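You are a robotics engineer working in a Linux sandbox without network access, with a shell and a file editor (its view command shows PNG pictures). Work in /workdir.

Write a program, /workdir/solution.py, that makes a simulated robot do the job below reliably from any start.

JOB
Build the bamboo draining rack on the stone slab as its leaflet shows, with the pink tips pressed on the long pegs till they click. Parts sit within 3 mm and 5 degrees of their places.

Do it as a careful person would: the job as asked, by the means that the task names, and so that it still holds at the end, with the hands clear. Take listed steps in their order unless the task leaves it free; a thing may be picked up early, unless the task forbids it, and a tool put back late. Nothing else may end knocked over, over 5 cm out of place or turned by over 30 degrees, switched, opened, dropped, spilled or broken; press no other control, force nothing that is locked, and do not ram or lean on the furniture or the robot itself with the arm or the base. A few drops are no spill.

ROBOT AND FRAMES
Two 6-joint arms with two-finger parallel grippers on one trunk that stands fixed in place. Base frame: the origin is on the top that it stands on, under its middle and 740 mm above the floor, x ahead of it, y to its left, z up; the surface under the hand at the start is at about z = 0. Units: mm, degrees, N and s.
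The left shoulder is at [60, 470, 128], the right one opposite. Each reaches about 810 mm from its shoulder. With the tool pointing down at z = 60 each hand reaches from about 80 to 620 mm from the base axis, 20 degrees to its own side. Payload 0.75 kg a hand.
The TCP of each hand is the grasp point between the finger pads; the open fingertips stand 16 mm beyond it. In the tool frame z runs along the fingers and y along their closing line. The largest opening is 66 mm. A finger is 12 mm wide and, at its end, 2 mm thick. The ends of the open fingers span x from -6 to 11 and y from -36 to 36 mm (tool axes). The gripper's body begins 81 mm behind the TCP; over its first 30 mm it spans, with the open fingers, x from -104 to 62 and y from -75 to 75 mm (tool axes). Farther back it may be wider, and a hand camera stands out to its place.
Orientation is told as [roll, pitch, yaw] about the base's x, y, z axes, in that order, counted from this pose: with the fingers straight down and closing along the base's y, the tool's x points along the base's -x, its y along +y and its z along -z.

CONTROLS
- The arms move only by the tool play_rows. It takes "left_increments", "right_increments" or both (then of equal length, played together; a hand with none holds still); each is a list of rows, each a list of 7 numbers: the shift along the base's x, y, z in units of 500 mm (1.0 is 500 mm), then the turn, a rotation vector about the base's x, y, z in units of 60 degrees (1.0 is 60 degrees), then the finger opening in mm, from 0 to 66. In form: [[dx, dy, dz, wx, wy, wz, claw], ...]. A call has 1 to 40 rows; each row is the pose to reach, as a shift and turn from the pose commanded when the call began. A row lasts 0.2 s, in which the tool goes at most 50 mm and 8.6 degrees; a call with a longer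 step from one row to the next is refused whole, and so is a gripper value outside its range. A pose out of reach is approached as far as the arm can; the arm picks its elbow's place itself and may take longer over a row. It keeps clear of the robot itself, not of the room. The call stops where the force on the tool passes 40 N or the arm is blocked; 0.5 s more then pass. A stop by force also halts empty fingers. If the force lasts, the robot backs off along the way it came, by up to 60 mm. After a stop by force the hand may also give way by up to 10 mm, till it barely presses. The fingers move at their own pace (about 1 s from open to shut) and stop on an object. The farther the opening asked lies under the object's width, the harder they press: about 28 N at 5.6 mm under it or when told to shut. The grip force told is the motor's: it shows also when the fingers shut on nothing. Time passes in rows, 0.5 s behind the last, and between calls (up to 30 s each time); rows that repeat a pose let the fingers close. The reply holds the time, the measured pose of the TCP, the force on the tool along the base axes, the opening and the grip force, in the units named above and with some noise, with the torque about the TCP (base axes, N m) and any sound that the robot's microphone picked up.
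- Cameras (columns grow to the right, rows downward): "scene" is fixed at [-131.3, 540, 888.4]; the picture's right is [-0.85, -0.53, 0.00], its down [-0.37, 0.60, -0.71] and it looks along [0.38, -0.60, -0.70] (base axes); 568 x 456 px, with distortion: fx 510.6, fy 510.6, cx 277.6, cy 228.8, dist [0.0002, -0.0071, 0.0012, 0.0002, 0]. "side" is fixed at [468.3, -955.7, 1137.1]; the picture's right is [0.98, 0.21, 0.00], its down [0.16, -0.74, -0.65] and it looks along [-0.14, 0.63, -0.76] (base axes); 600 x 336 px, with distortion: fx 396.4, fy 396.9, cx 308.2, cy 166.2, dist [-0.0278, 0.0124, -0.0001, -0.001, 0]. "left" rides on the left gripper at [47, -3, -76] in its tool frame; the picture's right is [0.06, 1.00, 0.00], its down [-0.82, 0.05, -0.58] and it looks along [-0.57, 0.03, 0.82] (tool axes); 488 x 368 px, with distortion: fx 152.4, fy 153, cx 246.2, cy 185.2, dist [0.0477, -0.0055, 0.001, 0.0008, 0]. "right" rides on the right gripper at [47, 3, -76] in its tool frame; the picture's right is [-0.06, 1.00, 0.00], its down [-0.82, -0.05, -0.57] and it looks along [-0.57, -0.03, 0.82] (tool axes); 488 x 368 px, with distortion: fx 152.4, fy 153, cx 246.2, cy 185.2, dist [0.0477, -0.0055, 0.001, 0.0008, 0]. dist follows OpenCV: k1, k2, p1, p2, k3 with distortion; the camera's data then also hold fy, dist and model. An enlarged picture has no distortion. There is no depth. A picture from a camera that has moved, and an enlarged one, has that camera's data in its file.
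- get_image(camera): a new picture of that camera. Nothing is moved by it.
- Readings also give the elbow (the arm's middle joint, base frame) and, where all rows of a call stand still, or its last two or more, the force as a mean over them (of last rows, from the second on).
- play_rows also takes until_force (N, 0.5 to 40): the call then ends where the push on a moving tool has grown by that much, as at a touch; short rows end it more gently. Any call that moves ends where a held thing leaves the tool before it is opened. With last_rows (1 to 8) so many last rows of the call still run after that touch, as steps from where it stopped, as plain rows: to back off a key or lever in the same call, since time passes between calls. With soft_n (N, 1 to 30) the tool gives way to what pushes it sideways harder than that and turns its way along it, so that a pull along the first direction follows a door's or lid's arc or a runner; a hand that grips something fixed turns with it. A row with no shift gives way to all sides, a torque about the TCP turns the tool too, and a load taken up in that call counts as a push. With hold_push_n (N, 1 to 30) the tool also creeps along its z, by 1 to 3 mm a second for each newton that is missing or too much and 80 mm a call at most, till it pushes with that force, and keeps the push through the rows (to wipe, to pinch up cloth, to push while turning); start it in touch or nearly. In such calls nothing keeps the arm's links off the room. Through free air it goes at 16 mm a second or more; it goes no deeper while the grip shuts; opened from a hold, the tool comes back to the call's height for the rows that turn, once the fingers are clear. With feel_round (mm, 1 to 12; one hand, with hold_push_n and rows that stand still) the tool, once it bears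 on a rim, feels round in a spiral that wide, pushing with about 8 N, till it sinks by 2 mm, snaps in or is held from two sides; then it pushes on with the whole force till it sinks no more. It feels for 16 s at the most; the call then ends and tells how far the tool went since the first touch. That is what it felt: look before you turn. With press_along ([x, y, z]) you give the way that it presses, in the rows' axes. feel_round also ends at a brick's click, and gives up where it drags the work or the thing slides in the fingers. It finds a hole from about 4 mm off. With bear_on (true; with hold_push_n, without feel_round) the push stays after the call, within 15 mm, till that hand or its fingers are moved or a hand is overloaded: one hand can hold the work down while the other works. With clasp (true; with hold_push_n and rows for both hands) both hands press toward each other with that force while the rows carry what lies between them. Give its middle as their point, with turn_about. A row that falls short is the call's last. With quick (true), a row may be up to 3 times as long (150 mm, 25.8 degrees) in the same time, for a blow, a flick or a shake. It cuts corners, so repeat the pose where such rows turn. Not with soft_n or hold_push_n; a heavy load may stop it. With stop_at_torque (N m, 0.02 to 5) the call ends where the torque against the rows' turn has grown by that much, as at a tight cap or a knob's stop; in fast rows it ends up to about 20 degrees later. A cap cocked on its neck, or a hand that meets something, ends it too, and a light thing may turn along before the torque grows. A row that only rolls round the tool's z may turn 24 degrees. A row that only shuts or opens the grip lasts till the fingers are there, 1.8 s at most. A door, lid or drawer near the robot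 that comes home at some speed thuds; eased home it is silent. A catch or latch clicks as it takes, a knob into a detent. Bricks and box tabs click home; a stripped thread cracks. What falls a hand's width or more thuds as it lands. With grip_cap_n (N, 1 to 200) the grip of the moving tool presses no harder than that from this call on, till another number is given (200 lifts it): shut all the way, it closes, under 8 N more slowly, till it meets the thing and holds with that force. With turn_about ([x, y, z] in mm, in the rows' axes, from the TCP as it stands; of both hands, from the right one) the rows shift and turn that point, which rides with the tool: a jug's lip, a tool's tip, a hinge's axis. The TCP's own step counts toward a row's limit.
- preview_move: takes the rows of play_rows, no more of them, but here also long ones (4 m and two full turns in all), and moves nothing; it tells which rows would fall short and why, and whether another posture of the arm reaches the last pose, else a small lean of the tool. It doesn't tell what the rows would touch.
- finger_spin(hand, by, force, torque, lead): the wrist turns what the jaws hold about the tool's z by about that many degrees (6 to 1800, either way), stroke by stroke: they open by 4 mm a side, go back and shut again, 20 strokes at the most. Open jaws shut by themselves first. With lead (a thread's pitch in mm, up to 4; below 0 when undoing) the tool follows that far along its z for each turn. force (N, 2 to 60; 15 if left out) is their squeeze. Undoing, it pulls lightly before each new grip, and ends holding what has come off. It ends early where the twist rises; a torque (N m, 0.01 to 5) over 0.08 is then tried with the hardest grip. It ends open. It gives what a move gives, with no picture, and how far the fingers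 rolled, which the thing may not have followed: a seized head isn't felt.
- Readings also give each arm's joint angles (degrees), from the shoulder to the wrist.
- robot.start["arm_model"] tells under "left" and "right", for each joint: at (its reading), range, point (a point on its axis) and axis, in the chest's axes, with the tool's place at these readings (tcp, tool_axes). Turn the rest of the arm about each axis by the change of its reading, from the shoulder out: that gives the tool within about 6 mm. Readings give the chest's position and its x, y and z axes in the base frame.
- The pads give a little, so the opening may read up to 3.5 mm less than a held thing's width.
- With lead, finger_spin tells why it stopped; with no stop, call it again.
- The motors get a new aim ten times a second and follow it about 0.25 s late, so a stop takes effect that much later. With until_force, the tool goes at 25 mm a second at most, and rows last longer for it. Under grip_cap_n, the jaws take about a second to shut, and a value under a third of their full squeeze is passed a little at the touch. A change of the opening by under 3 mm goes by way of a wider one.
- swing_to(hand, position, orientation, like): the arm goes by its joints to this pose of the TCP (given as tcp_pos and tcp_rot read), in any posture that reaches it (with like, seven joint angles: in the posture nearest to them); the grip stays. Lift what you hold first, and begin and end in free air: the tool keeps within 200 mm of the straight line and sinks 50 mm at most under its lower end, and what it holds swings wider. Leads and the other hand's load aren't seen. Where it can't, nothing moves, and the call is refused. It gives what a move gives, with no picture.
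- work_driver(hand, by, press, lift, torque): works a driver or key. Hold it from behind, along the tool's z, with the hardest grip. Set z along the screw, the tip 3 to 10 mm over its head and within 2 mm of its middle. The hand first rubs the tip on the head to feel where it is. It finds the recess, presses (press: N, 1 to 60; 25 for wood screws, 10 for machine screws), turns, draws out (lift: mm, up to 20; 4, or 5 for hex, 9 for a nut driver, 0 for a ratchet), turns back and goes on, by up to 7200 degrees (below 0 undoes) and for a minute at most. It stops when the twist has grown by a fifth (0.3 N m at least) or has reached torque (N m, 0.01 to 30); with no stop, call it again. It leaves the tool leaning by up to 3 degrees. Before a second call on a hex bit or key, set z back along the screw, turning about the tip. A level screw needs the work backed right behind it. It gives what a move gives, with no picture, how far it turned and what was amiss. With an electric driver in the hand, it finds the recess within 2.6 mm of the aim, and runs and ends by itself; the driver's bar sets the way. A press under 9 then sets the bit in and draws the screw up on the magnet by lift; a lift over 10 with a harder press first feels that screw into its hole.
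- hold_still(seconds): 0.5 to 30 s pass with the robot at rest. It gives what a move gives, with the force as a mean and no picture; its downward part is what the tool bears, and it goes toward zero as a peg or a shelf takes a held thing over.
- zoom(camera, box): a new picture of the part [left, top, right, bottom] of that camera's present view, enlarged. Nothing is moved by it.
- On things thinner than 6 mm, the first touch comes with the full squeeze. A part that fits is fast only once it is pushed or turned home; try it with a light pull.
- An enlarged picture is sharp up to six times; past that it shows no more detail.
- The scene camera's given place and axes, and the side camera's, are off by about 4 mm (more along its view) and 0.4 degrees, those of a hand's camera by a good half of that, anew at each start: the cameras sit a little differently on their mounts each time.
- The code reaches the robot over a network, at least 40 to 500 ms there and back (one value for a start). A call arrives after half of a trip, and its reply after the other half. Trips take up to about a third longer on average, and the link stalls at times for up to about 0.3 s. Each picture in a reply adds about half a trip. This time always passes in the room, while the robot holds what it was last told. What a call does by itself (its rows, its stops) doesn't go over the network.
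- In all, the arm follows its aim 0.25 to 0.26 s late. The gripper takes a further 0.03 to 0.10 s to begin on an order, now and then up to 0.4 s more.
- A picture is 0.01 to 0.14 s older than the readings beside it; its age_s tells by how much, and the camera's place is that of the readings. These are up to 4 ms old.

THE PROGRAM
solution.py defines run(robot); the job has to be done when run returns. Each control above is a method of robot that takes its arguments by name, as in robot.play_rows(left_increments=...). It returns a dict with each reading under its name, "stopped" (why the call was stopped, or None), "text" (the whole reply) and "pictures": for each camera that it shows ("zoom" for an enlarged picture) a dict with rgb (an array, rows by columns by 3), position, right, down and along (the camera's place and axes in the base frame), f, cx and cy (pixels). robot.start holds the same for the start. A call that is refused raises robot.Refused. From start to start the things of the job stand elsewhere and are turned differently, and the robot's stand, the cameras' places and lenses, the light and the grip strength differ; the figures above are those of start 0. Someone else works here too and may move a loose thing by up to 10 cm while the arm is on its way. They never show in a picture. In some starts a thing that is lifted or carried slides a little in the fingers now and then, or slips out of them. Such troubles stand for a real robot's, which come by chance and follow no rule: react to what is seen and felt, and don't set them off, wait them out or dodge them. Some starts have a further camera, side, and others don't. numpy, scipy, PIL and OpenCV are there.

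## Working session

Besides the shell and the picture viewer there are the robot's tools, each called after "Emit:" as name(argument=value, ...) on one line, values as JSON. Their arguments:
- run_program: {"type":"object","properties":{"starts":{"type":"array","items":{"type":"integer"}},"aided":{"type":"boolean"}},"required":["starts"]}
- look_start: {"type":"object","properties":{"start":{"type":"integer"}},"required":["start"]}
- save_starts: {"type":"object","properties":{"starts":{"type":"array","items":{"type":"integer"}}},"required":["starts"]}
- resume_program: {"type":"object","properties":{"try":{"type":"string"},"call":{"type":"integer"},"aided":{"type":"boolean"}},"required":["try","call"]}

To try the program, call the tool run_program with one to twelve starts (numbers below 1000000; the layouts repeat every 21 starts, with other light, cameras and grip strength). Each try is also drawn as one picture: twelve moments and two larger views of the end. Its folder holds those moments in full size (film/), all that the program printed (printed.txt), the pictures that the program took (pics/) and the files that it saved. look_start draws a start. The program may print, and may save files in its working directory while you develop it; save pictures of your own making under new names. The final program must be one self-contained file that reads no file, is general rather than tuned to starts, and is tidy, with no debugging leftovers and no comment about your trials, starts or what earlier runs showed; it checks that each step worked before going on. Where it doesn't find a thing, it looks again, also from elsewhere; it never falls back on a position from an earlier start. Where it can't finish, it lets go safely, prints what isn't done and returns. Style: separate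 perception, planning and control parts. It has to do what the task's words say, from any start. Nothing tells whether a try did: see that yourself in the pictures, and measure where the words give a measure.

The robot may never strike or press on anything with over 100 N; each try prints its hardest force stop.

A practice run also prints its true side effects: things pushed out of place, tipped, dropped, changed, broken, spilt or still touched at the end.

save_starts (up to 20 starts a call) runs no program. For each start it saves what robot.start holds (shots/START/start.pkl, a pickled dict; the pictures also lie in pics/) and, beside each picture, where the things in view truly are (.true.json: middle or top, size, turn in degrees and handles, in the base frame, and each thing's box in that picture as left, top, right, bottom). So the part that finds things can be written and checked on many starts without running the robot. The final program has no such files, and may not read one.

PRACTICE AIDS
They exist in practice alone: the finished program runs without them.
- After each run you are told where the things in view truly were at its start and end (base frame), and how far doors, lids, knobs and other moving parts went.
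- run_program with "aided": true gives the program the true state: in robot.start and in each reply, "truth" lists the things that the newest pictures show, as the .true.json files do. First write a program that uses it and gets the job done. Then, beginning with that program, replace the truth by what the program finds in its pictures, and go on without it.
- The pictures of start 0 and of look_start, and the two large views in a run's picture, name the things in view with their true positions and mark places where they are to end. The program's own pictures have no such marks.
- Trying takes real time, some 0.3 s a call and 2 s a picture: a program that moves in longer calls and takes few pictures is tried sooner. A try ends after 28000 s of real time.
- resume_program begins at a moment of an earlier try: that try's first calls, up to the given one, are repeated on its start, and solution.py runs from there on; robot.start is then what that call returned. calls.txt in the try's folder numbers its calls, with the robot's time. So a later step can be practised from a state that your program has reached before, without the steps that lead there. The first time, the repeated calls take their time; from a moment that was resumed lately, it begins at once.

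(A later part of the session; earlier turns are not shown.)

```bash
cd /workdir && cat src/00_math.py src/30_chain.py src/40_belief.py src/50_eyes.py
```

```text
"""Builds the bamboo draining rack on its slab with two soft arms and their hand cameras.

Perception fits edge models of the parts to the pictures and keeps all poses, with each arm's
calibration, in one Kalman filter. Planning picks clear, reachable grasps. Control closes the
loop over the joints' friction and feels the parts home. Units are mm, radians and N.
"""
import itertools
import re
from collections import namedtuple
from contextlib import contextmanager, suppress

import cv2
import numpy as np
from scipy.spatial.transform import Rotation

cv2.setNumThreads(1)

DEG = np.pi / 180
UP = np.array([0.0, 0.0, 1.0])
TOOL_DOWN = np.diag([-1.0, 1.0, -1.0])


# ======================================================================== poses

def unit(v):
    return v / np.maximum(np.linalg.norm(v, axis=-1, keepdims=True), 1e-9)


def wrap(angle):
    return (angle + np.pi) % (2 * np.pi) - np.pi


def skew(v):
    return np.array([[0, -v[2], v[1]], [v[2], 0, -v[0]], [-v[1], v[0], 0]])


def turn(rotvec):
    return cv2.Rodrigues(np.asarray(rotvec, float).reshape(3, 1))[0]


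def turn_of(matrix):
    return Rotation.from_matrix(matrix).as_rotvec()


def pose(position=(0, 0, 0), rotation=None):
    result = np.eye(4)
    result[:3, 3] = position
    if rotation is not None:
        result[:3, :3] = rotation
    return result


def flat(x, y, z=0.0, yaw=0.0):
    return pose((x, y, z), turn(UP * yaw))


def yaw_of(frame):
    return np.arctan2(frame[1, 0], frame[0, 0])


def inverse(frame):
    return pose(-frame[:3, :3].T @ frame[:3, 3], frame[:3, :3].T)


def from_twist(twist):
    return pose(twist[:3], turn(twist[3:]))


def to_twist(frame):
    return np.r_[frame[:3, 3], turn_of(frame[:3, :3])]


def carry(frame, points):
    return np.asarray(points, float) @ frame[:3, :3].T + frame[:3, 3]


def adjoint(frame):
    """Maps a small motion in the frame's own axes to one about the base's origin."""
    result = np.zeros((6, 6))
    result[:3, :3] = result[3:, 3:] = frame[:3, :3]
    result[:3, 3:] = skew(frame[:3, 3]) @ frame[:3, :3]
    return result


def spread(shift, angle):
    """Six standard deviations from those of the shift (mm) and of the turn (degrees)."""
    return np.r_[np.broadcast_to(shift, 3), np.broadcast_to(angle, 3) * DEG]


# ======================================================================== kinematics

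class Chain:
    """One arm as waist, shoulder, elbow and a three-joint wrist, sized from the robot's arm model."""

    END = turn((0, -np.pi / 2, 0)) @ TOOL_DOWN

    def __init__(self, model, chest):
        joints = [i for i, (low, high) in enumerate(model["range"]) if high > low]
        points = np.array(model["point"], float)[joints] + chest
        tool = pose(np.array(model["tcp"]) + chest, Rotation.from_matrix(np.array(model["tool_axes"]).T).as_matrix())
        self.shoulder = points[1]
        self.upper, self.fore = np.linalg.norm(points[2] - points[1]), np.linalg.norm(points[4] - points[2])
        self.hand = np.linalg.norm(tool[:3, 3] - points[4])
        here = self.joints(tool)
        signs = np.sign(np.sum(self.twists(here)[3:].T * np.array(model["axis"])[joints], 1))
        travel = (np.array(model["range"])[joints] - np.array(model["at"])[joints, None]) * DEG
        self.limits = np.sort(here[:, None] + signs[:, None] * travel, 1)

    def stretch(self, tool):
        """Distance of the wrist from the shoulder, as a share of the straight arm."""
        return np.linalg.norm(tool[:3, 3] - self.hand * tool[:3, 2] - self.shoulder) / (self.upper + self.fore)

    def within_reach(self, tool):
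        """The pose itself, or one drawn in level toward the shoulder till the arm is a little bent."""
        wrist = tool[:3, 3] - self.hand * tool[:3, 2] - self.shoulder
        most = np.sqrt(max((0.98 * (self.upper + self.fore)) ** 2 - wrist[2] ** 2, 1))
        return pose(np.r_[wrist[:2] * min(most / np.hypot(*wrist[:2]) - 1, 0), 0]) @ tool

    def joints(self, tool):
        """Elbow-up joint angles for a pose; beyond reach, those of the straight arm."""
        wrist = tool[:3, 3] - self.hand * tool[:3, 2] - self.shoulder
        waist, span = np.arctan2(wrist[1], wrist[0]), np.linalg.norm(wrist)
        bend = np.arccos(np.clip((span ** 2 - self.upper ** 2 - self.fore ** 2) / (2 * self.upper * self.fore), -1, 1))
        dip = -np.arcsin(wrist[2] / span) - np.arctan2(self.fore * np.sin(bend), self.upper + self.fore * np.cos(bend))
        m = (turn(UP * waist) @ turn((0, dip + bend, 0))).T @ tool[:3, :3] @ self.END.T
        return np.array([waist, dip, bend, np.arctan2(m[1, 0], -m[2, 0]), np.arccos(np.clip(m[0, 0], -1, 1)),
                         np.arctan2(m[0, 1], m[0, 2])])

    def links(self, q):
        """The six joint axes, a point on each, and the tool's pose."""
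        waist = turn(UP * q[0])
        upper = waist @ turn((0, q[1], 0))
        fore = upper @ turn((0, q[2], 0))
        rolled = fore @ turn((q[3], 0, 0))
        bent = rolled @ turn((0, q[4], 0))
        elbow = self.shoulder + self.upper * upper[:, 0]
        wrist = elbow + self.fore * fore[:, 0]
        axes = np.array([UP, waist[:, 1], waist[:, 1], fore[:, 0], rolled[:, 1], bent[:, 0]])
        points = np.array([self.shoulder, self.shoulder, elbow, wrist, wrist, wrist])
        return axes, points, pose(wrist + self.hand * bent[:, 0], bent @ turn((q[5], 0, 0)) @ self.END)

    def tool(self, q):
        return self.links(q)[2]

    def twists(self, q):
        """The tool's motion about the base's origin for each joint, as columns."""
        axes, points, _ = self.links(q)
        return np.c_[np.cross(points, axes), axes].T

    def weights(self, q):
        """The torque (N m) that the links' rough weights put on each joint."""
        axes, points, tool = self.links(q)
        middles = (points[1:4] + np.vstack([points[2:4], tool[:3, 3]])) / 2
        moments = np.cross(middles - points[:, None], -UP) * np.array([0.008, 0.007, 0.009])[:, None]
        beyond = np.arange(3) >= np.array([0, 0, 1, 2, 2, 2])[:, None]
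        return np.einsum("jl,jlc,jc->j", beyond, moments, axes)

    def margin(self, q):
        return np.min(np.minimum(q - self.limits[:, 0], self.limits[:, 1] - q))


# ======================================================================== perception: the filter

FAINT = 0.3


class Node:
    """Something with an uncertain pose on its parent, or in the base frame if it has none."""

    size = 6

    def __init__(self, value, parent=None):
        self.value, self.parent, self.span = value, parent, None

    def pose(self):
        return self.value if self.parent is None else self.parent.pose() @ self.value

    def shifted(self, value, change):
        return value @ from_twist(change)

    def jacobian(self, count):
        result = np.zeros((6, count)) if self.parent is None else self.parent.jacobian(count)
        result[:, self.span] = adjoint(self.pose())
        return result


class Thing(Node):
    def __init__(self, kind, value, parent=None):
        super().__init__(value, parent)
        self.kind, self.shape = kind, SHAPES[kind]
        self.built, self.astray, self.haunts = False, False, []


class Linkage(Node):
    """An arm's true tool pose from its read one, by the errors of its stand, its joints' zeros and their sag."""

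    size = 15
    SIGMA = np.r_[spread(1.0, 0.15), np.array([0.4, 0.8, 0.8, 1.5, 1.5, 2.5, 0.06, 0.15, 0.25]) * DEG]

    def __init__(self, chain, read):
        super().__init__(np.r_[np.zeros(14), 0.45 * DEG])
        self.chain = chain
        self.stand_at(chain.joints(read))

    def stand_at(self, q):
        self.q, self.effect = q, self.effect_at(q)

    def effect_at(self, q):
        return np.c_[np.eye(6), np.diag(self.chain.weights(q))[:, (1, 2, 4)]]

    def stand(self):
        foot = pose(self.chain.shoulder)
        return foot @ from_twist(self.value[:6]) @ inverse(foot)

    def pose(self):
        return self.stand() @ self.chain.tool(self.q + self.effect @ self.value[6:])

    def tool_at(self, q):
        return self.stand() @ self.chain.tool(q + self.effect_at(q) @ self.value[6:])

    def joints_for(self, tool):
        """The joint readings at which the tool truly has this pose."""
        q = self.chain.joints(inverse(self.stand()) @ tool)
        return q - self.effect_at(q) @ self.value[6:]

    def shifted(self, value, change):
        return value + change

    def jacobian(self, count):
        result = np.zeros((6, count))
        result[:, self.span] = np.c_[adjoint(pose(self.chain.shoulder)), self.chain.twists(self.q) @ self.effect]
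        return result


class Belief:
    """All uncertain poses with their joint covariance, corrected by the edges seen in pictures."""

    def __init__(self):
        self.nodes, self.things, self.cov = [], [], np.zeros((0, 0))
        self.random = np.random.default_rng(0)

    def add(self, node, sigma):
        start = len(self.cov)
        node.span = slice(start, start + node.size)
        self.cov = np.pad(self.cov, (0, node.size))
        self.cov[node.span, node.span] = np.diag(np.square(sigma))
        self.nodes.append(node)
        if isinstance(node, Thing):
            self.things.append(node)
        return node

    def remove(self, thing):
        keep = np.r_[:thing.span.start, thing.span.stop:len(self.cov)]
        self.cov = self.cov[np.ix_(keep, keep)]
        self.nodes.remove(thing)
        self.things.remove(thing)
        for node in self.nodes:
            if node.span.start > thing.span.start:
                node.span = slice(node.span.start - thing.size, node.span.stop - thing.size)

    def loosen(self, node, sigma, about=None):
        """Adds doubt to a pose; sigma is in the node's own axes or in those of the frame `about`."""
        change = np.eye(6) if about is None else adjoint(inverse(node.pose()) @ about)
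        self.cov[node.span, node.span] += change @ np.diag(np.square(sigma)) @ change.T

    def fade(self, node, share, sigma):
        """Lets a small, changing error keep only a share of its value and take up new doubt."""
        node.value = from_twist(share * to_twist(node.value))
        self.cov[node.span, :] *= share
        self.cov[:, node.span] *= share
        self.loosen(node, np.sqrt(1 - share ** 2) * sigma)

    def put(self, node, parent, value, sigma, about=None):
        """Gives a node a new parent and pose, and forgets what was known of the old one."""
        node.parent, node.value = parent, value
        self.cov[node.span, :] = self.cov[:, node.span] = 0
        self.loosen(node, sigma, about)

    def snapshot(self):
        return [(node, node.parent, node.value) for node in self.nodes], self.cov.copy()

    def restore(self, snapshot):
        for node, parent, value in snapshot[0]:
            node.parent, node.value = parent, value
        self.cov = snapshot[1].copy()

    def shift(self, snapshot, change):
        for node, _, value in snapshot[0]:
            node.value = node.shifted(value, change[node.span])

    def measure(self, rows, misses, sigma):
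        """A linear measurement: rows times the change of the state should equal the misses."""
        gain = self.cov @ rows.T @ np.linalg.inv(rows @ self.cov @ rows.T + np.diag(np.square(sigma)))
        self.shift(self.snapshot(), gain @ misses)
        self.cov = self.cov - gain @ rows @ self.cov

    def tie(self, thing, camera, shift, angle):
        """Notes that a thing lies about where the camera is believed to see it, wherever the camera truly is."""
        where = thing.pose()[:3, 3]
        motion = adjoint(pose(-where)) @ (thing.jacobian(len(self.cov)) - camera.jacobian(len(self.cov)))
        across = np.linalg.svd((where - camera.pose()[:3, 3])[None])[2][1:]
        self.measure(np.vstack([across @ motion[:3], motion[5]]), np.zeros(3), (shift, shift, angle * DEG))

    def edges(self, picture, camera, wanted):
        placed = [(thing.shape, thing.pose()) for thing in self.things]
        indices = [self.things.index(thing) for thing in wanted]
        edges = Edges(picture, camera.pose(), placed, indices)
        slot = np.zeros(len(placed), int)
        slot[indices] = np.arange(len(indices))
        edges.slot = slot[edges.owner]
        return edges

    def relative(self, camera, wanted, edges):
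        """Rows for the things' motions against the camera, and the pixels' motions by those."""
        count = len(self.cov)
        links = np.vstack([thing.jacobian(count) for thing in wanted]) - np.tile(camera.jacobian(count), (len(wanted), 1))
        motion = np.zeros((len(edges), 2, len(wanted), 6))
        motion[np.arange(len(edges)), :, edges.slot] = edges.motion()
        return links, motion.reshape(len(edges), 2, -1)

    def coarse(self, edges, links, motion):
        """Searches the likely range of the state for the change that lays the edges on the picture's."""
        rows = self.random.permutation(len(edges))[:260]
        moves = motion[rows].reshape(2 * len(rows), -1) @ links
        gain = self.cov @ moves.T
        power, modes = np.linalg.eigh(moves @ gain)
        reach = np.sqrt(np.maximum(power[::-1][:8], 1e-9) / len(rows))
        count = max(1, np.count_nonzero(reach > 1.2))
        modes, reach = modes[:, ::-1][:, :count], reach[:count]
        moves = (modes * reach * np.sqrt(len(rows))).astype(np.float32)
        normal = edges.normal[rows]
        weight = 1 / (0.15 + np.mean((normal @ normal.T) ** 8, 1))
        trials = self.random.normal(size=(int(np.clip(12 * reach[0] * reach[min(1, count - 1)], 200, 1500)), count)) * 1.3
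        trials[0] = 0
        widths = np.geomspace(max(reach[0] / 3, 2), 1.2, 6)
        for width in widths:
            pixels = edges.pixels[rows].astype(np.float32) + (trials.astype(np.float32) @ moves.T).reshape(len(trials), -1, 2)
            score = edges.nearness(rows, pixels, width) @ weight / weight.sum() - 0.004 * np.sum(trials ** 2, 1)
            best = trials[np.argsort(-score)[:20]]
            jitter = self.random.normal(size=(260, count)) * np.minimum(0.7 * width / reach, 0.7)
            trials = np.vstack([best, np.repeat(best, 13, 0) + jitter * self.random.uniform(0.3, 1.3, (260, 1))])
        edges.picture.maps.clear()
        return gain @ (modes @ (best[0] / (reach * np.sqrt(len(rows)))))

    def fit(self, picture, camera, wanted):
        """Corrects the state by one picture; returns the last edges and which of them were met."""
        prior, change, window = self.snapshot(), np.zeros(len(self.cov)), None
        for stage in range(4):
            edges = self.edges(picture, camera, wanted)
            if len(edges) < 6:
                self.restore(prior)
                return edges, np.zeros(len(edges), bool)
            links, motion = self.relative(camera, wanted, edges)
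            rows = np.einsum("ni,nij->nj", edges.normal, motion)
            gain = self.cov @ links.T
            inner = links @ gain
            doubt = np.sqrt(np.abs(np.sum(rows @ inner * rows, 1)))
            if stage == 0 and np.percentile(doubt, 80) > 2.5:
                change = self.coarse(edges, links, motion)
                self.shift(prior, change)
                continue
            window = 4.0 if window is None else 1.5
            offsets, strengths = edges.search(3 * window)
            base = rows @ (links @ change)
            moved, index = np.zeros(len(edges)), np.arange(len(edges))
            for step in range(4):
                gate = np.hypot(np.minimum(doubt, window * 0.55 ** step), 1.8 * edges.noise)
                merit = strengths / (1 + ((offsets - moved[:, None]) / gate[:, None]) ** 2) ** 2
                pick = merit.argmax(1)
                miss = offsets[index, pick]
                weight = merit[index, pick] / 0.8 * edges.share / (edges.noise ** 2 + 0.1 * gate ** 2)
                information = rows.T @ (rows * weight[:, None])
                solver = np.linalg.inv(np.eye(len(inner)) + information @ inner)
                change = gain @ (solver @ (rows.T @ (weight * (miss + base))))
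                moved = rows @ (links @ change) - base
            self.shift(prior, change)
            if window < 2 and np.percentile(np.abs(moved), 90) < 0.8:
                break
        self.cov = self.cov - gain @ solver @ information @ gain.T
        self.cov = (self.cov + self.cov.T) / 2
        met = np.any((strengths > 0) & (np.abs(offsets - moved[:, None]) < 0.4 + 2.2 * edges.noise[:, None]), 1)
        return edges, met

    @staticmethod
    def support(edges, met, slot):
        """The share of a thing's edges that were met, in the worst direction of the picture."""
        own = edges.slot == slot
        normal, met = edges.normal[own] * np.sqrt(edges.trust[own, None]), met[own]
        whole = normal.T @ normal + 2 * np.eye(2)
        part = normal[met].T @ normal[met] + 2 * np.average(met, weights=edges.trust[own]) * np.eye(2)
        return float(np.min(np.linalg.eigvals(np.linalg.solve(whole, part)).real))

    def observe(self, picture, camera, wanted):
        """Fits a picture, leaving out things that aren't where believed; returns each one's support."""
        prior, result = self.snapshot(), {}
        while wanted:
            edges, met = self.fit(picture, camera, wanted)
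            counts = np.bincount(edges.slot, minlength=len(wanted))
            found = {thing: self.support(edges, met, i) for i, thing in enumerate(wanted) if counts[i] >= 8}
            result.update(found)
            amiss = [thing for thing, value in found.items() if value < FAINT]
            if found and not amiss:
                break
            self.restore(prior)
            wanted = [thing for thing in found if thing not in amiss]
        return result

# ======================================================================== perception: cameras

# A finger's outline as its hand's camera sees it, in tool axes, with y counted from the pad.
FINGER = np.array([(-27.3, 7.2, -56.7), (-1.1, -0.25, 14.6), (9.1, -0.1, 15.15), (19.4, 28.8, -42.2),
                   (24.5, 31.5, -42.5), (23.5, 32.5, -49), (21.3, 32, -54.6), (19, 28, -59.7), (5, 52, -75),
                   (-18, 52, -84), (-18, 6, -75)])
FINGERTIP_X, FINGERTIP_Z, WIDE_OPEN = 4.0, 15.2, 66.0


def finger_outline(opening, side):
    return FINGER * (1, side, 1) + (0, side * opening / 2, 0)


class Eye:
    """A camera that stands fixed in the room."""

    def __init__(self, robot, belief, name, parent=None):
        self.robot, self.belief, self.name = robot, belief, name
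        self.wide = Picture(robot.start["pictures"][name])
        self.node = self.mount(parent)

    def mount(self, parent):
        return self.belief.add(Node(self.wide.told), spread((3, 3, 6), 0.4))

    def stance(self):
        """What it takes, besides the calibration, to tell later where the camera is now."""
        return None

    def camera_at(self, stance):
        return self.node.pose()

    def stand_at(self, stance):
        pass

    @contextmanager
    def back_at(self, stance):
        """Lets a picture be fitted that was taken with the camera elsewhere."""
        now = self.stance()
        self.stand_at(stance)
        yield
        self.stand_at(now)

    def pixels(self, points):
        seen = carry(inverse(self.node.pose()), points)
        return self.wide.project(seen[seen[:, 2] > 10])

    def box_round(self, points, most):
        """The part of the view that holds the points, enlarged by no more than `most`; None for all of it."""
        pixels, size = self.pixels(points), self.wide.size
        if not len(pixels):
            return None
        low, high = np.clip(pixels.min(0) - 6, 0, size), np.clip(pixels.max(0) + 6, 0, size)
        half = size / 2 * max(np.max((high - low) / size), 1 / most)
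        if half[0] > 0.42 * size[0]:
            return None
        middle = np.clip((low + high) / 2, half, size - half)
        return [int(round(v)) for v in np.r_[middle - half, middle + half]]

    def shot(self, box=None):
        if box is None:
            return Picture(self.robot.get_image(camera=self.name)["pictures"][self.name])
        return Picture(self.robot.zoom(camera=self.name, box=box)["pictures"]["zoom"])

    def observe(self, picture, things):
        return self.belief.observe(picture, self.node, list(things))


class HandEye(Eye):
    """The camera on a gripper, with the filter's nodes for that arm's true pose."""

    SLACK = spread(0.35, 0.08)

    def __init__(self, robot, belief, name, chain, read):
        self.linkage = belief.add(Linkage(chain, read), Linkage.SIGMA)
        self.hand = belief.add(Node(np.eye(4), self.linkage), self.SLACK)
        self.read, self.opening, self.readings = read, robot.start[name + "_grip_width"], 1
        super().__init__(robot, belief, name, self.hand)

    def mount(self, parent):
        self.told = inverse(self.read) @ self.wide.told
        return self.belief.add(Node(self.told, parent), spread((1.3, 1.3, 3.5), 0.3))

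    def stance(self):
        return self.linkage.q

    def camera_at(self, stance):
        return self.linkage.tool_at(stance) @ self.hand.value @ self.node.value

    def stand_at(self, q):
        """The farther the hand went, the more its unmodelled error has changed."""
        way = to_twist(inverse(self.linkage.chain.tool(self.linkage.q)) @ self.linkage.chain.tool(q))
        self.belief.fade(self.hand, np.exp(-np.linalg.norm(way * (1, 1, 1, 150, 150, 150)) / 150), self.SLACK)
        self.linkage.stand_at(q)

    def follow(self, read, opening):
        self.read, self.opening = read, opening
        self.stand_at(self.linkage.chain.joints(read))

    def shot(self, box=None):
        picture = super().shot(box)
        self.readings += 1
        drift = to_twist(inverse(self.read @ self.told) @ picture.told)
        self.told = self.told @ from_twist(np.clip(drift, -spread(0.4, 0.15), spread(0.4, 0.15)) / self.readings)
        self.linkage.stand_at(self.linkage.chain.joints(picture.told @ inverse(self.told)))
        self.hide_fingers(picture)
        return picture

    def hide_fingers(self, picture):
        to_camera, steps = inverse(self.node.value), np.linspace(0, 1, 4, endpoint=False)[:, None, None]
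        for side in (-1, 1):
            corners = finger_outline(self.opening, side)
            outline = (corners + steps * (np.roll(corners, -1, 0) - corners)).transpose(1, 0, 2).reshape(-1, 3)
            pixels = np.clip(picture.project(carry(to_camera, outline)), -9000, 9000)
            cv2.fillPoly(picture.hidden, [np.rint(pixels).astype(np.int32)], 1)
        picture.hidden[max(0, int(picture.centre[1] + 0.95 * picture.focal[1])):] = 1
        margin = 2 * int(1.5 + picture.focal[0] / 130) + 1
        picture.hidden = cv2.dilate(picture.hidden, np.ones((margin, margin), np.uint8))

    def fingertip_edges(self, picture, side):
        """Points on a fingertip's outline in camera axes, their pixels and outward normals."""
        corners = carry(inverse(self.node.value), finger_outline(WIDE_OPEN, side))
        points, normals = [], []
        for first, shares in enumerate((np.linspace(0.65, 0.98, 12), np.linspace(0.15, 0.85, 6), np.linspace(0.05, 0.5, 12))):
            points.append(corners[first] + shares[:, None] * (corners[first + 1] - corners[first]))
            along = unit(np.diff(picture.project(points[-1][[0, -1]]), axis=0))[0]
            normals.append(np.tile(side * np.array([along[1], -along[0]]), (len(shares), 1)))
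        return np.vstack(points), np.vstack(normals)

    def calibrate(self):
        """Corrects the camera's mount by the outlines of the wide open fingertips; True if they were made out."""
        corners = np.vstack([finger_outline(WIDE_OPEN, side)[1:3] for side in (-1, 1)])
        picture = self.shot(self.box_round(carry(self.hand.pose(), corners * (3, 1.4, 1)), 3))
        level, rows, misses = picture.tones[..., 0].copy(), [], []
        shifts = np.mgrid[-22:23, -22:23].reshape(2, -1).T
        across = np.arange(-3, 3.1, 0.25)
        for side in (-1, 1):
            points, normals = self.fingertip_edges(picture, side)
            pixels, slopes = picture.slopes(points)
            outer, inner = (Picture.sample(level, pixels + shifts[:, None] + s * normals) for s in (1.5, -1.5))
            shift = shifts[np.argmax(np.minimum(outer - inner, 0.3).sum(1))]
            line = (pixels + shift)[:, None] + across[:, None] * normals[:, None]
            rise = np.diff(Picture.sample(picture.smooth.mean(2), line), axis=1)
            weight = np.maximum(rise, 0) ** 2 + 1e-9
            clear = (rise.sum(1) > 35) & np.all((pixels + shift > 4) & (pixels + shift < picture.size - 5), 1)
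            if min(part.sum() for part in np.split(clear, (12, 18))) < 3:
                return False
            slope = np.einsum("ni,nij->nj", normals, slopes)
            rows.append(-np.c_[slope, np.cross(points, slope)][clear])
            misses.append((normals @ shift + weight @ (across[1:] - 0.125) / weight.sum(1))[clear])
        rows, misses = np.vstack(rows), np.concatenate(misses)
        rest = misses - rows @ np.linalg.lstsq(rows, misses, rcond=None)[0]
        if np.percentile(np.abs(rest), 80) > 0.6:
            return False
        full = np.zeros((len(rows), len(self.belief.cov)))
        full[:, self.node.span] = rows
        self.belief.measure(full, misses, np.hypot(1.5, 5 * rest))
        return True
```

```bash
cd /workdir && cat src/57_scene.py src/58_seats.py; cat /tmp/c0.py; cat dev/x6.py dev/mk.sh dev/sb.sh dev/f.sh
```

```text
# ======================================================================== perception: the scene

COUNTS = {"slab": 1, "rail": 2, "plate": 1, "bar": 4, "holder": 1, "cup": 1, "tip": 4}
LARGE, SMALL = ("slab", "rail", "plate", "bar", "holder"), ("cup", "tip")
NOWHERE = flat(-3000, 0, 0, -np.pi / 2)
WORKTOP = np.all((GRID > (-50, -640)) & (GRID < (740, 480)), -1)


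def around(frame, radius):
    """Points that span a patch round a pose."""
    return frame[:3, 3] + radius * np.vstack([np.eye(3)[:2], -np.eye(3)[:2]])


def sliding(kind, shift, angle):
    """The doubt of a thing that may have slid and turned on the table."""
    return spread((shift, shift, 0.01), (0.01, 0.01, 0.01 if HOLDS.get(kind, HOLDS["bar"]).symmetry > 2 else angle))


class Scene:
    """What is known of the table, and the ways to learn more."""

    def __init__(self, belief):
        self.belief, self.clutter = belief, np.zeros(CELLS, np.float32)

    def of_kind(self, kind):
        return [thing for thing in self.belief.things if thing.kind == kind]

    def loose(self, kind):
        return [thing for thing in self.of_kind(kind) if not thing.built]

    def family(self, root):
        """A thing with all that stands on it."""
        return [root] + [member for thing in self.belief.things if thing.parent is root for member in self.family(thing)]

    def missing(self, kinds):
        return [kind for kind in kinds if len(self.of_kind(kind)) < COUNTS[kind]]

    def look(self, eye, points=None):
        """Fits one picture, enlarged round the points if any are given; returns the support of the things in it."""
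        picture = eye.shot(None if points is None else eye.box_round(points, 3))
        return eye.observe(picture, self.belief.things)

    def view(self, eye, picture=None):
        """Fits a whole picture and keeps it for finding things."""
        picture = picture or eye.shot()
        eye.observe(picture, self.belief.things)
        return View(eye, picture)

    def close_view(self, view, frame):
        """An enlarged view of a spot, taken from where the given view was."""
        eye = view.eye
        return View(eye, eye.shot(eye.box_round(carry(frame, box_points((-35, -35, 0), (35, 35, 110), 200)), 5)), view.table)

    def create(self, kind):
        """A new thing, not yet placed; a holder comes with its pegs."""
        thing = self.belief.add(Thing(kind, NOWHERE), np.zeros(6))
        if kind == "holder":
            for peg, y in (("long peg", HOLDER_ROWS), ("short peg", -HOLDER_ROWS)):
                for x in (np.arange(4) - 1.5) * HOLDER_PITCH:
                    self.belief.add(Thing(peg, flat(x, y, HOLDER_FLOOR), thing), spread((0.7, 0.7, 0.1), (0.8, 0.8, 0.01)))
        return thing

    def taken(self, frame, root):
        """Whether another thing stands where this one is proposed."""
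        for other in self.belief.things:
            if other.parent is None and other is not root:
                inside = carry(inverse(other.pose()), frame[:3, 3])[:2]
                if np.all(np.abs(inside) < other.shape.high[:2] + 4) and (other.kind != "slab" or root.kind == "holder"):
                    return True
        return False

    def merit(self, root, frame, views):
        """Puts a thing at a pose and fits it to the views that show it best; returns how well they bear it out."""
        self.belief.put(root, None, frame, sliding(root.kind, 60, 15))
        family, marks = self.family(root), []

        def showing(view):
            pixels, shown = view.pixels(carry(frame, box_points(root.shape.low, root.shape.high, 25)))
            return shown.mean() ** 4 * view.picture.focal[0] / np.linalg.norm(view.camera()[:3, 3] - frame[:3, 3])

        for rank, view in enumerate(sorted(views, key=showing, reverse=True)[:3]):
            with view.eye.back_at(view.stance):
                if rank == 0:
                    self.belief.tie(root, view.eye.node, 6, 3)
                support = view.eye.observe(view.picture, family)
            matches = {thing: view.agreement(self.belief.things, thing) for thing in support}
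            if matches.get(root):
                values = [support[thing] * min(1, match[0] / 0.8) for thing, match in matches.items() if match]
                marks.append(((support[root] * min(1, matches[root][0] / 0.8) + np.mean(values)) / 2, matches[root][1]))
        return np.mean(marks, 0) if marks else np.zeros(2)

    def locate(self, root, frames, views_of):
        """Tries likely poses for a thing, either way round if that matters; True once one is borne out."""
        while frames:
            frame, trials = frames.pop(0), []
            if self.taken(frame, root):
                continue
            views = views_of(frame)
            before = self.belief.snapshot()
            as_before = np.pi * (frame[:3, 0] @ root.pose()[:3, 0] < 0)
            for spin in (0, np.pi) if root.kind in ("rail", "holder") else (as_before,):
                merit, shading = self.merit(root, frame @ flat(0, 0, 0, spin), views)
                trials.append((merit + 0.5 * shading * (root.kind == "rail"), merit, self.belief.snapshot()))
                self.belief.restore(before)
            _, merit, state = max(trials, key=lambda trial: trial[0])
            if merit > 0.55:
                self.belief.restore(state)
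                return True
        return False

    def discover(self, kinds, views, views_of=None):
        """Adds the things of these kinds that the views show and that aren't known yet."""
        for kind in self.missing(kinds):
            frames = find(kind, views, WORKTOP)
            while frames and self.missing([kind]):
                thing = self.create(kind)
                if not self.locate(thing, frames, views_of or (lambda frame: views)):
                    for member in self.family(thing):
                        self.belief.remove(member)

    def review(self, views):
        """With the cameras now calibrated by first guesses, finds the large things anew in all views together."""
        for thing in list(self.belief.things):
            self.belief.remove(thing)
        self.belief.cov *= 2
        self.discover(LARGE, views)

# ======================================================================== planning: the leaflet

STEPS = {"rail": 2, "bar": 4, "plate": 1, "long peg": 4, "tip": 4, "short peg": 4, "cup": 1}
TIP_SEAT = LONG_PEG - SPIGOT + 1.2


class Seat:
    """Where a part belongs, as a pose on another thing or on the table, and how deep it goes in after its first touch."""

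    def __init__(self, kind, base, frame, depth):
        self.kind, self.base, self.frame, self.depth, self.part = kind, base, frame, depth, None
        reach = {"rail": PIN_X, "bar": GAUGE, "plate": GAUGE}.get(kind, 0)
        self.keys = np.array([(-reach, 0, 0), (reach, 0, 0)])

    def pose(self):
        return self.frame if self.base is None else self.base.pose() @ self.frame

    def spun(self, spin):
        return Seat(self.kind, self.base, self.frame @ flat(0, 0, 0, spin), self.depth)

    def miss(self, thing):
        """How far the part's mating points lie beside and above their places."""
        off = carry(inverse(self.pose()) @ thing.pose(), self.keys) - self.keys
        return np.linalg.norm(off[:, :2], axis=1).max(), off[:, 2].max()


def seats_for(kind, scene):
    slab, rail_top = scene.of_kind("slab")[0], SLAB_TOP + RAIL_HEIGHT
    bar_foot = SLAB_TOP + NOTCH_FLOOR - BAR_LAP
    if kind == "rail":
        return [Seat(kind, slab, flat(0, y, SLAB_TOP), PIN_HEIGHT) for y in (-GAUGE, GAUGE)]
    if kind == "bar":
        return [Seat(kind, slab, flat(x, 0, bar_foot, np.pi / 2), rail_top - bar_foot) for x in NOTCHES]
    if kind == "plate":
        return [Seat(kind, slab, flat(DOWEL_X, 0, rail_top, np.pi / 2), DOWEL_HEIGHT)]
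    if kind == "tip":
        return [Seat(kind, peg, flat(0, 0, TIP_SEAT), LONG_PEG - TIP_SEAT) for peg in scene.of_kind("long peg") if peg.built]
    if kind == "cup":
        return [Seat(kind, slab, flat(DOWEL_X, 0, SLAB_TOP), RAIL_HEIGHT + PLATE_HEIGHT)]
    return [Seat(kind, slab, flat(x, y, PEG_FOOT), bar_foot + BAR_HEIGHT - PEG_FOOT)
            for x in (NOTCHES[:2] if kind == "long peg" else NOTCHES[2:]) for y in (-GAUGE, GAUGE)]
exec(open('/tmp/b.py').read())
R=np.r_[220,190,np.arange(160,99,-2)]; Ts=list(T); Bs=list(B); n0=len(Ts)
for (b,yaw,tilt,lean,op,z),n,t in pickle.load(open('runs/026_start3/p.pkl','rb')):
    if op not in (22,24): continue
    r=100
    if t:
        i=int(re.findall(r'\d+',t)[0])-n-1
        if i<3: continue
        r=R[i]+1
    Ts.append(flat(0,0,0,b*DEG)@pose((r,0,z),turn((0,tilt*DEG,0))@turn((lean*DEG,0,0))@turn(UP*yaw*DEG)@TOOL_DOWN)@pose((-FINGERTIP_X,0,-FINGERTIP_Z))); Bs.append(bool(t))
T=np.array(Ts); B=np.array(Bs)
def cyl(p,r,lo,top):
    q=np.stack([np.hypot(p[...,0],p[...,1])-r,np.maximum(p[...,2]-top,lo-p[...,2])],-1); return np.linalg.norm(np.maximum(q,0),axis=-1)+np.minimum(q.max(-1),0)

RESUME=None
STOP=0
class _Stop(BaseException): pass
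def _maybe(b,*a):
    _C['n']=_C.get('n',0)+1
    if STOP and _C['n']>STOP: raise _Stop()
_wrap(Builder,'advance',_maybe)
_run,_Builder=run,Builder
def _builder(robot):
    b=_C['B']=restore(robot,*RESUME) if RESUME else _Builder(robot)
    if RESUME: Builder.survey=lambda s:None
    return b
def run(robot):
    robot=Count(robot); b=_builder(robot)
    try:
        try: b.survey(); b.build()
        except (Trouble,Stuck) as reason: print('giving up:',reason); _print('giving up:',reason); b.recover()
        b.finish()
    except _Stop: pass
    except Exception: log(traceback.format_exc()); _print(traceback.format_exc()[-100:])
    summary(b)
#!/bin/bash
# mk.sh [extra files]: build solution.py from src plus experiment files
cd /workdir; cat src/*.py "$@" > solution.py; python3 -m py_compile solution.py && wc -l solution.py
#!/bin/bash
# sb.sh RUN: setbacks per start, compacted
for d in /workdir/runs/$1_start*; do echo "${d##*start}: $(grep -a '^##\|BARRED\|!!.*[Ss]top\|thud' $d/log.txt | sed 's/setback: //; s/^## //; s/ t[0-9]* / /; s/the //g; s/   BARRED.*/BARRED/' | awk '{k=$0; sub(/^c[0-9]* /,"",k); if(k==p){n++} else {if(p!="")printf "%s%s; ",f,(n>1?" x"n:""); p=k; f=$0; n=1}} END{printf "%s%s",f,(n>1?" x"n:"")}')"; done
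f () 
{ 
    awk -v a=$2 -v b=$3 '/^== checkpoint/{c=$3} {if(c>=a&&c<b)print}' runs/023_start$1/log.txt | grep -av BARRED | cut -c1-135
}
```

```bash
cd /workdir && cat /tmp/b.py; cat dev/dry.py | head -90; cat dev/lib.py
```

```text
exec(open('/workdir/dev/lib.py').read())
from scipy.optimize import least_squares
D=pickle.load(open('/tmp/D.pkl','rb'))
T=np.array([pose((-60,470,0))@raised(g,h) for g,h,b in D]); B=np.array([b for g,h,b in D])
# simple look: tcp radius/height at the critical pose, by tilt
c=T[B]
r=np.hypot(c[:,0,3],c[:,1,3]); z=c[:,2,3]
def sd_box(p,lo,hi):
    q=np.maximum(lo-p,p-hi); return np.linalg.norm(np.maximum(q,0),axis=-1)+np.minimum(q.max(-1),0)
def sd_cyl(p,r,top):
    q=np.stack([np.hypot(p[...,0],p[...,1])-r,p[...,2]-top],-1); return np.linalg.norm(np.maximum(q,0),axis=-1)+np.minimum(q.max(-1),0)
def pts(P): return np.einsum('nij,kj->nki',T[:,:3,:3],P)+T[:,None,:3,3]
def fit(name,f,x0):
    def res(x):
        d=f(x); return np.where(B,d,np.minimum(d,0))
    best=None; rng=np.random.default_rng(0)
    for i in range(6):
        s=least_squares(res,np.array(x0,float)+rng.normal(size=len(x0))*6*(i>0),loss='soft_l1',f_scale=1.5,max_nfev=60)
        if best is None or s.cost<best.cost: best=s
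    e=res(best.x); print(name,best.x.round(0),'pct',np.percentile(np.abs(e[B]),[50,90,99]).round(1),'min',e.min().round(1),'max',e.max().round(1))
zs=np.linspace(0,1,14)[:,None]
def caps(x,sd): # two capsules on the axis
    out=[]
    for z0,z1,r in np.reshape(x,(-1,3)):
        out.append(sd(pts(np.array([0,0,z0])+zs*np.array([0,0,z1-z0]))).min(1)-r)
    return np.min(out,0)
exec(open('/workdir/dev/lib.py').read())
def layout(k):
    f=f'/workdir/dev/cache/{k}.pkl'
    if not os.path.exists(f):
        Vs=[]; st={}
        def each(B,arm,pic):
            sc=st.setdefault('s',Scene(B)); v=sc.view(arm.eye,pic); Vs.append(v); sc.discover(LARGE,[v])
        B,arms,cal=replay(k,each); sc=st['s']; sc.review(Vs)
        for kind in SMALL:
            for fr in find(kind,Vs,WORKTOP)[:COUNTS[kind]]: B.add(Thing(kind,fr),spread([2,2,.01],.01))
        eyes=[Eye(arms['right'].robot,B,n) for n in ('scene','side') if n in arms['right'].robot.start['pictures']]
        H=carve(Vs+[sc.view(e,e.wide) for e in eyes],B.things)
        pickle.dump(([(t.kind,t.value,B.things.index(t.parent) if t.parent else None) for t in B.things],H),open(f,'wb'))
    return pickle.load(open(f,'rb'))
class Fake:
    class Refused(Exception): pass
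    def __init__(s,k):
        s.start=pickle.load(open(f'/workdir/shots/{k}/start.pkl','rb')); s.cmd={a:reading(s.start,a) for a in('left','right')}; s.w={'left':66,'right':66}; s.rows=0; s.calls=0; s.worst=[]
    def reply(s):
        r={'stopped':None,'text':''}; s.calls+=1
        for a in s.b.arms:
            q=a.chain.joints(s.cmd[a.side]); T=a.chain.tool(q+0.14*DEG*a.chain.weights(q))
            r.update({a.side+'_tcp_pos':T[:3,3],a.side+'_tcp_rot':Rotation.from_matrix(T[:3,:3]@TOOL_DOWN).as_euler('xyz',degrees=True),a.side+'_grip_width':s.w[a.side],a.side+'_joint angles':[0]*7,a.side+'_wrist_force':[0,0,0]})
            if a.held and a.held.kind=='tip': r['text']='snap'
        return r
    def play_rows(s,**k):
        (n,rows),=k.items(); side=n.split('_')[0]; c=s.cmd[side]; last=c; arm=[a for a in s.b.arms if a.side==side][0]; assert len(rows)<=40
        for r in rows:
            T=pose(c[:3,3]+np.array(r[:3])*500,turn(np.array(r[3:6])*60*DEG)@c[:3,:3]); d=to_twist(inverse(last)@T); last=T
            if np.linalg.norm(d[:3])>50 or np.linalg.norm(d[3:])>8.6*DEG: raise s.Refused(str(d))
            q=arm.chain.joints(T)
            if arm.chain.stretch(T)>.99 or arm.chain.margin(q)<0 or abs(q[4])<8*DEG or intrusion(arm.chain,T)>9: s.worst.append(f'{s.tag}:i{intrusion(arm.chain,T):.0f} s{arm.chain.stretch(T):.3f} m{arm.chain.margin(q)/DEG:.0f} w{q[4]/DEG:.0f}')
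        s.cmd[side]=T; s.rows+=len(rows); s.w[side]=rows[-1][6] or s.width-1; return s.reply()
    def swing_to(s,hand,position,orientation,like): s.cmd[hand]=reading({'a_tcp_pos':position,'a_tcp_rot':orientation},'a'); return s.reply()
    def preview_move(s,**k): assert len(list(k.values())[0])<=40; return {}
Scene.look=lambda s,eye,points=None:{t:.9 for t in s.belief.things}
Builder.sight_held=lambda s,a,p,sl:(.9,{t:.9 for t in s.belief.things})
_pick,_place,_route=Builder.pick,Builder.place,route
def pick(b,m): r.width=HOLDS[m.thing.kind].width; r.tag=m.thing.kind; _pick(b,m)
def place(b,m):
    out.append(f'{m.thing.kind[0] if m.thing.kind!=place.k else ""}{":" if m.thing.kind!=place.k else ""}{m.arm.side[0]}{"~"*(m.seat.base is None)}{m.cost:.0f}t{np.arccos(-m.grasp[2,2])/DEG:.0f}'); place.k=m.thing.kind; _place(b,m)
def route(arm,terrain,points,goal):
    ts=_route(arm,terrain,points,goal); d=[terrain.depths(carry(t,points))[0] for t in ts]; top=max(t[2,3] for t in ts)
    bad=[x for x,t in zip(d,ts) if x>-3 and min(np.linalg.norm(t[:2,3]-e[:2,3]) for e in (ts[0],goal))>3]
    if bad: r.worst.append(f'{r.tag}:hit{max(bad):.0f}')
    return ts
Builder.pick,Builder.place=pick,place
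for k in map(int,sys.argv[1:]):
    r=Fake(k); b=r.b=Builder(r); B=b.belief; things,b.scene.clutter=layout(k); out=[]; place.k=None; t0=time.time()
    for kind,v,p in things: B.add(Thing(kind,v,None if p is None else B.things[p]),spread(1,1))
    b.build(); b.finish()
    print(k,' '.join(out),f'{time.time()-t0:.0f}s rows{r.rows} calls{r.calls}',r.worst[:4])
import os; os.environ['OMP_NUM_THREADS']='1'; os.environ['OPENBLAS_NUM_THREADS']='1'
import sys,json,glob,pickle,time,numpy as np,cv2
from PIL import Image
for _f in sorted(glob.glob('/workdir/src/*.py')): exec(compile(open(_f).read(),_f,'exec'))
np.set_printoptions(precision=2,suppress=True,linewidth=170)
def rd(r,side): return pose(r[side+'_tcp_pos'],Rotation.from_euler('xyz',r[side+'_tcp_rot'],degrees=True).as_matrix()@TOOL_DOWN)
def sheet(ims,cols,f='/tmp/m.png'):
    h=max(i.shape[0] for i in ims);w=max(i.shape[1] for i in ims)
    W=np.zeros((h*((len(ims)+cols-1)//cols),w*cols,3),np.uint8)
    for j,i in enumerate(ims): W[j//cols*h:j//cols*h+i.shape[0],j%cols*w:j%cols*w+i.shape[1]]=i
    Image.fromarray(W).save(f)
def plot(series,f='/tmp/m.png',w=1500,h=150):
    ims=[]
    for name,ys in series:
        ys=[np.asarray(y,float) for y in ys]; lo=min(np.nanmin(y) for y in ys); hi=max(np.nanmax(y) for y in ys)+1e-9
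        im=np.full((h,w,3),255,np.uint8); cv2.rectangle(im,(0,0),(w-1,h-1),(0,0,0))
        Y=lambda v:int(h-8-(v-lo)/(hi-lo)*(h-16))
        if lo<0<hi: cv2.line(im,(0,Y(0)),(w,Y(0)),(200,200,200))
        for y,c in zip(ys,[(0,0,255),(255,0,0),(0,160,0),(200,0,200),(0,170,170),(120,120,0)]):
            pts=[(int(10+i*(w-20)/max(1,len(y)-1)),Y(v)) for i,v in enumerate(y) if np.isfinite(v)]
            for a,b in zip(pts,pts[1:]): cv2.line(im,a,b,c,1,cv2.LINE_AA)
            for a in pts: cv2.circle(im,a,2,c,-1)
        cv2.putText(im,f'{name} [{lo:.2f},{hi:.2f}]',(4,14),0,.5,(0,0,0)); ims.append(im)
    sheet(ims,1,f)
def truth(k):
    th={}
    for f in glob.glob(f'/workdir/shots/{k}/pics/*.true.json'):
        for t in json.load(open(f))['things']: th[(t['name'],tuple(t['centre']))]=t
    return truth_of(th.values())
def truth_of(things):
    out=[];pegs=[]
    for t in things:
        n=t['name'];c=t['centre'];y=t['yaw']*DEG
        kind={'drip slab':'slab','notched rail':'rail','cross bar':'bar','cup plate':'plate','chopstick cup':'cup','peg tip':'tip'}.get(n,n)
        if kind not in SHAPES: continue
        if kind in('bar','plate'): y+=np.pi/2
        out.append([kind,flat(c[0],c[1],t['foot_top_z'][0],y)])
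        if 'peg' in kind: pegs.append((c[0],c[1],y))
    if len(pegs)==8:
        m=np.mean(pegs,0); out.append(['holder',flat(m[0],m[1],0,m[2]+np.pi/2)])
    return out
def overlay(belief,picture,camera,wanted=None,k=1.5,text=''):
    im=cv2.resize(picture.rgb,None,fx=k,fy=k,interpolation=cv2.INTER_CUBIC)
    m=cv2.resize(picture.hidden,None,fx=k,fy=k,interpolation=cv2.INTER_NEAREST)>0
    im[m,2]=np.minimum(im[m,2].astype(int)+60,255)
    e=belief.edges(picture,camera,wanted or belief.things)
    if len(e):
        off,st=e.search(4); met=np.any((st>0)&(np.abs(off)<.4+2.2*e.noise[:,None]),1)
        for px,ok in zip(e.pixels,met): cv2.circle(im,tuple((((px+.5)*k-.5)*16).astype(int)),16,(0,255,0) if ok else (255,0,0),-1,cv2.LINE_AA,4)
    cv2.putText(im,text,(4,im.shape[0]-8),0,.5,(255,255,0))
    return im
def survey_log(k): return pickle.load(open(f'/workdir/runs/{"011" if k<10 else "012"}_start{k}/log.pkl','rb'))
class Replay:
    def __init__(s,start,log): s.start=start; s.log=log; s.i=0
    def next(s): s.i+=1; return s.log[s.i-1][2]
    def get_image(s,**k): return s.next()
    def zoom(s,**k): return s.next()
def replay(k,each):
    S,log=survey_log(k); rob=Replay(S,log); B=Belief(); arms={s:Arm(rob,B,s) for s in('right','left')}; cal=[]
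    while rob.i<len(log):
        n,kw,r=log[rob.i]
        if n=='play_rows':
            side=list(kw)[0].split('_')[0]; rob.i+=1; arms[side].eye.follow(reading(r,side),r[side+'_grip_width'])
        elif n=='zoom': cal.append(arms[kw['camera']].eye.calibrate())
        else: a=arms[kw['camera']]; each(B,a,a.eye.shot())
    return B,arms,cal
def views(k):
    cams=pickle.load(open('/workdir/dev/views.pkl','rb'))[k]; out=[]
    replay(k,lambda B,arm,pic:out.append(pic)); return list(zip(out,cams))
```

```bash
cd /workdir && cat dev/dbg.py
```

```text
import pickle,os,time,traceback,io
np.set_printoptions(precision=2,suppress=True,linewidth=170)
_LOG=open('log.txt','w',buffering=1); _N=[0]; _C={'calls':0,'clock':0,'truth':None,'B':None}
def log(*a): _LOG.write(" ".join(map(str,a))+"\n")
def tw(T): return to_twist(T)/spread(1,1)
def truth_of(things):
    out=[];pegs=[]
    for t in things:
        n=t['name'];c=t['centre'];y=t['yaw']*DEG
        kind={'drip slab':'slab','notched rail':'rail','cross bar':'bar','cup plate':'plate','chopstick cup':'cup','peg tip':'tip'}.get(n,n)
        if kind not in SHAPES: continue
        if kind in('bar','plate'): y+=np.pi/2
        out.append([kind,flat(c[0],c[1],t['foot_top_z'][0],y)])
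        if 'peg' in kind: pegs.append((c[0],c[1],y))
    if len(pegs)==8:
        m=np.mean(pegs,0); out.append(['holder',flat(m[0],m[1],0,m[2]+np.pi/2)])
    return out
_STD=('clock','left','right','chest')
class Count:
    def __init__(s,r): s.r=r; s.start=r.start; s.Refused=r.Refused
    def __getattr__(s,n):
        def f(**k):
            r=getattr(s.r,n)(**k); _C['calls']+=1; _C['clock']=r.get('clock',_C['clock'])
            if r.get('truth') and n!='play_rows': _C['truth']=r['truth']
            if n=='preview_move': _C['pv']=[v for k,v in r.items() if 'short' in k]
            if n in('play_rows','swing_to'):
                extra=[l for l in r['text'].split('\n') if l and (not l.startswith(_STD) or 'reach' in l or 'short' in l)]
                if extra or r['stopped']: log('   !!',_C['calls'],r['stopped'],extra)
            return r
        return f
_obs=Eye.observe
def _observe(self,picture,things,*a,**k):
    things=list(things); t=time.process_time(); r=_obs(self,picture,things,*a,**k); t=time.process_time()-t
    _N[0]=_C['calls']; k=1.3
    im=cv2.resize(picture.rgb,None,fx=k,fy=k,interpolation=cv2.INTER_CUBIC)
    m=cv2.resize(picture.hidden,None,fx=k,fy=k,interpolation=cv2.INTER_NEAREST)>0
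    im[m,2]=np.minimum(im[m,2].astype(int)+60,255)
    things=[x for x in things if x in self.belief.things]
    e=self.belief.edges(picture,self.node,things) if things else []
    if len(e):
        off,st=e.search(4); met=np.any((st>0)&(np.abs(off)<.4+2.2*e.noise[:,None]),1)
        for px,ok in zip(e.pixels,met): cv2.circle(im,tuple((((px+.5)*k-.5)*16).astype(int)),16,(0,255,0) if ok else (255,0,0),-1,cv2.LINE_AA,4)
    cv2.putText(im,str(_N[0]),(4,im.shape[0]-8),0,.6,(255,255,0))
    os.makedirs('ov',exist_ok=True); cv2.imwrite(f'ov/{_N[0]:03}.jpg',im[...,::-1])
    short={'long peg':'L','short peg':'S'}
    log(f'    look {_N[0]} {self.name[0]} f{picture.focal[0]:.0f} {t:.1f}s',' '.join(f'{short.get(x.kind,x.kind[:2])}{min(9,int(v*10))}' for x,v in r.items()))
    return r
Eye.observe=_observe
def _true_err(thing):
    if not _C['truth']: return ''
    c=carry(thing.pose(),thing.shape.middle); best=None
    for t in _C['truth']:
        if {'drip slab':'slab','notched rail':'rail','cross bar':'bar','cup plate':'plate','chopstick cup':'cup','peg tip':'tip'}.get(t['name'],t['name'])==thing.kind:
            d=np.array(t['centre'][:2])-c[:2]
            if best is None or np.hypot(*d)<np.hypot(*best[0]): best=(d,t['foot_top_z'])
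    return '' if best is None else f'true-belief {best[0]} z{best[1]}'
def _state():
    b=_C['B']; arm=b.busy
    if arm is None: return ''
    s=f'w{arm.width():.1f} F{np.round(arm.reply.get(arm.side+"_mean force",arm.reply[arm.side+"_wrist_force"]))}'
    if arm.held and _C.get('seat'): s+=f' err{tw(inverse(_C["seat"].pose())@arm.held.pose())}'
    else: s+=f' off{(arm.tool()[:3,3]-arm.tool_at(arm.aim)[:3,3])}'
    return s
def _wrap(cls,name,before=None,after=None):
    raw=cls.__dict__[name]; static=isinstance(raw,staticmethod); f=raw.__func__ if static else raw
    def g(*a,**k):
        if before: before(*a,**k)
        r=f(*a,**k)
        if after: after(r,*a,**k)
        return r
    setattr(cls,name,staticmethod(g) if static else g)
def _mv(m): return f'{m.arm.side} {m.thing.kind} at {m.thing.pose()[:3,3].round()} cost {m.cost:.1f} tilt {np.arccos(-m.grasp[2,2])/DEG:.0f} yaw {yaw_of(m.thing.pose()@m.grasp@pose(rotation=TOOL_DOWN))/DEG:.0f} spin {m.spin/DEG:.0f}'
_wrap(Builder,'pick',lambda s,m:(_C.update(seat=None),log(f'PICK c{_C["calls"]} t{_C["clock"]:.0f}',_mv(m))),lambda r,s,m:log('  held',tw(m.thing.value@m.grasp),_state()))
_wrap(Builder,'insert',lambda s,a,seat:(_C.update(seat=seat),log(' INSERT',seat.frame[:3,3],f'stretch {a.chain.stretch(a.tool()):.2f}',_state())),lambda r,*a:log('  inserted',r,_state()))
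_wrap(Builder,'release',None,lambda r,*a:log('  released'))
_wrap(Builder,'set_down',lambda s,a,f:log(' SETDOWN',f.frame[:3,3],yaw_of(f.frame)/DEG))
_wrap(Builder,'lower',None,lambda r,arm,g,a,b,p:log(f'   lower {b}',_state()))
_wrap(Builder,'feel_round',None,lambda r,*a:log('   feel',_state()))
_wrap(Arm,'glide',None,lambda r,*a,**k:log('   glide',_state(),'dq',(a[0].aim-a[0].linkage.q)/DEG))
def _played(r,arm,j):
    if _C.get('pressing'): log('   press',_state(),(arm.aim-arm.linkage.q)/DEG)
_wrap(Arm,'play',None,_played)
_wrap(Builder,'press',lambda *a:_C.update(pressing=1),lambda *a:_C.update(pressing=0))
_put=Belief.put
def _put2(self,node,parent,value,*a,**k):
    if parent is not None and node.parent is parent and isinstance(parent,Thing): log('  RESULT',node.kind,tw(inverse(value)@node.value),_true_err(node))
    _put(self,node,parent,value,*a,**k)
Belief.put=_put2
class _P(pickle.Pickler):
    def persistent_id(s,o):
        if isinstance(o,Count): return ('robot',0)
        if isinstance(o,np.ndarray) and o.ndim==3 and o.size>3e5: return ('none',0)
        if isinstance(o,Shape): return ('shape',[k for k,v in SHAPES.items() if v is o][0])
        if isinstance(o,type) and globals().get(o.__name__) is o: return ('cls',o.__name__)
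class _U(pickle.Unpickler):
    def persistent_load(s,p): return {'none':lambda:None,'robot':lambda:s.robot,'shape':lambda:SHAPES[p[1]],'cls':lambda:globals()[p[1]]}[p[0]]()
def checkpoint(b,*a):
    os.makedirs('ck',exist_ok=True)
    for e in [a.eye for a in b.arms]+b.eyes: e.wide.maps={}
    for arm in b.arms: arm.reply={k:v for k,v in arm.reply.items() if k!='pictures'}
    with open(f'ck/{_C["calls"]}.pkl','wb') as f: _P(f).dump(b)
    log(f'== checkpoint {_C["calls"]} {a[0]}')
def restore(robot,run,n):
    u=_U(open(f'/workdir/runs/{run}/ck/{n}.pkl','rb')); u.robot=robot; _C['calls']=n; return u.load()
_wrap(Builder,'advance',checkpoint)
_wrap(Scene,'merit',None,lambda r,s,root,f,v:log('   merit',root.kind,f[:2,3],r))
_wrap(Builder,'seek',lambda s,t:log('SEEK',t.kind,t.pose()[:3,3],_truths(t.kind)),lambda r,s,t:log(' FOUND',t.pose()[:3,3]))
def _surveyed(r,b):
    log('SURVEYED missing',b.scene.missing(COUNTS)); im=cv2.applyColorMap(np.clip(b.planner.terrain().grown[0],0,255).astype(np.uint8),cv2.COLORMAP_JET); cv2.imwrite('terrain.png',im[::-1,::-1])
_wrap(Builder,'survey',None,_surveyed)

_NAMES={'slab':'drip slab','rail':'notched rail','bar':'cross bar','plate':'cup plate','cup':'chopstick cup','tip':'peg tip','holder':'short peg'}
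def _truths(kind): return [(t['centre'],t['yaw'],t['tilt']) for t in _C['truth'] or [] if t['name']==_NAMES.get(kind,kind)]
_print=print
def print(*a): log('##',f'c{_C["calls"]} t{_C["clock"]:.0f}',*a)
_wrap(Builder,'recover',lambda s:log('  recover',_state()))
_wrap(Arm,'reaches',None,lambda r,s,t:r or log('   BARRED',s.side,t[:3,3],_C.get('pv')))
_wrap(Builder,'sight_held',lambda s,a,*k:_C.update(was=a.held.value),lambda r,s,a,p,sl:log(f'   SIGHT{len(sl)} {a.held.kind} {r[0]:.2f} slid',tw(_C['was']@pose(inverse(_C['was'])[:3,3])@inverse(a.held.value@pose(inverse(_C['was'])[:3,3])))))
def summary(b): _print('open:',b.undone(),_C['calls'],round(_C['clock']))
```

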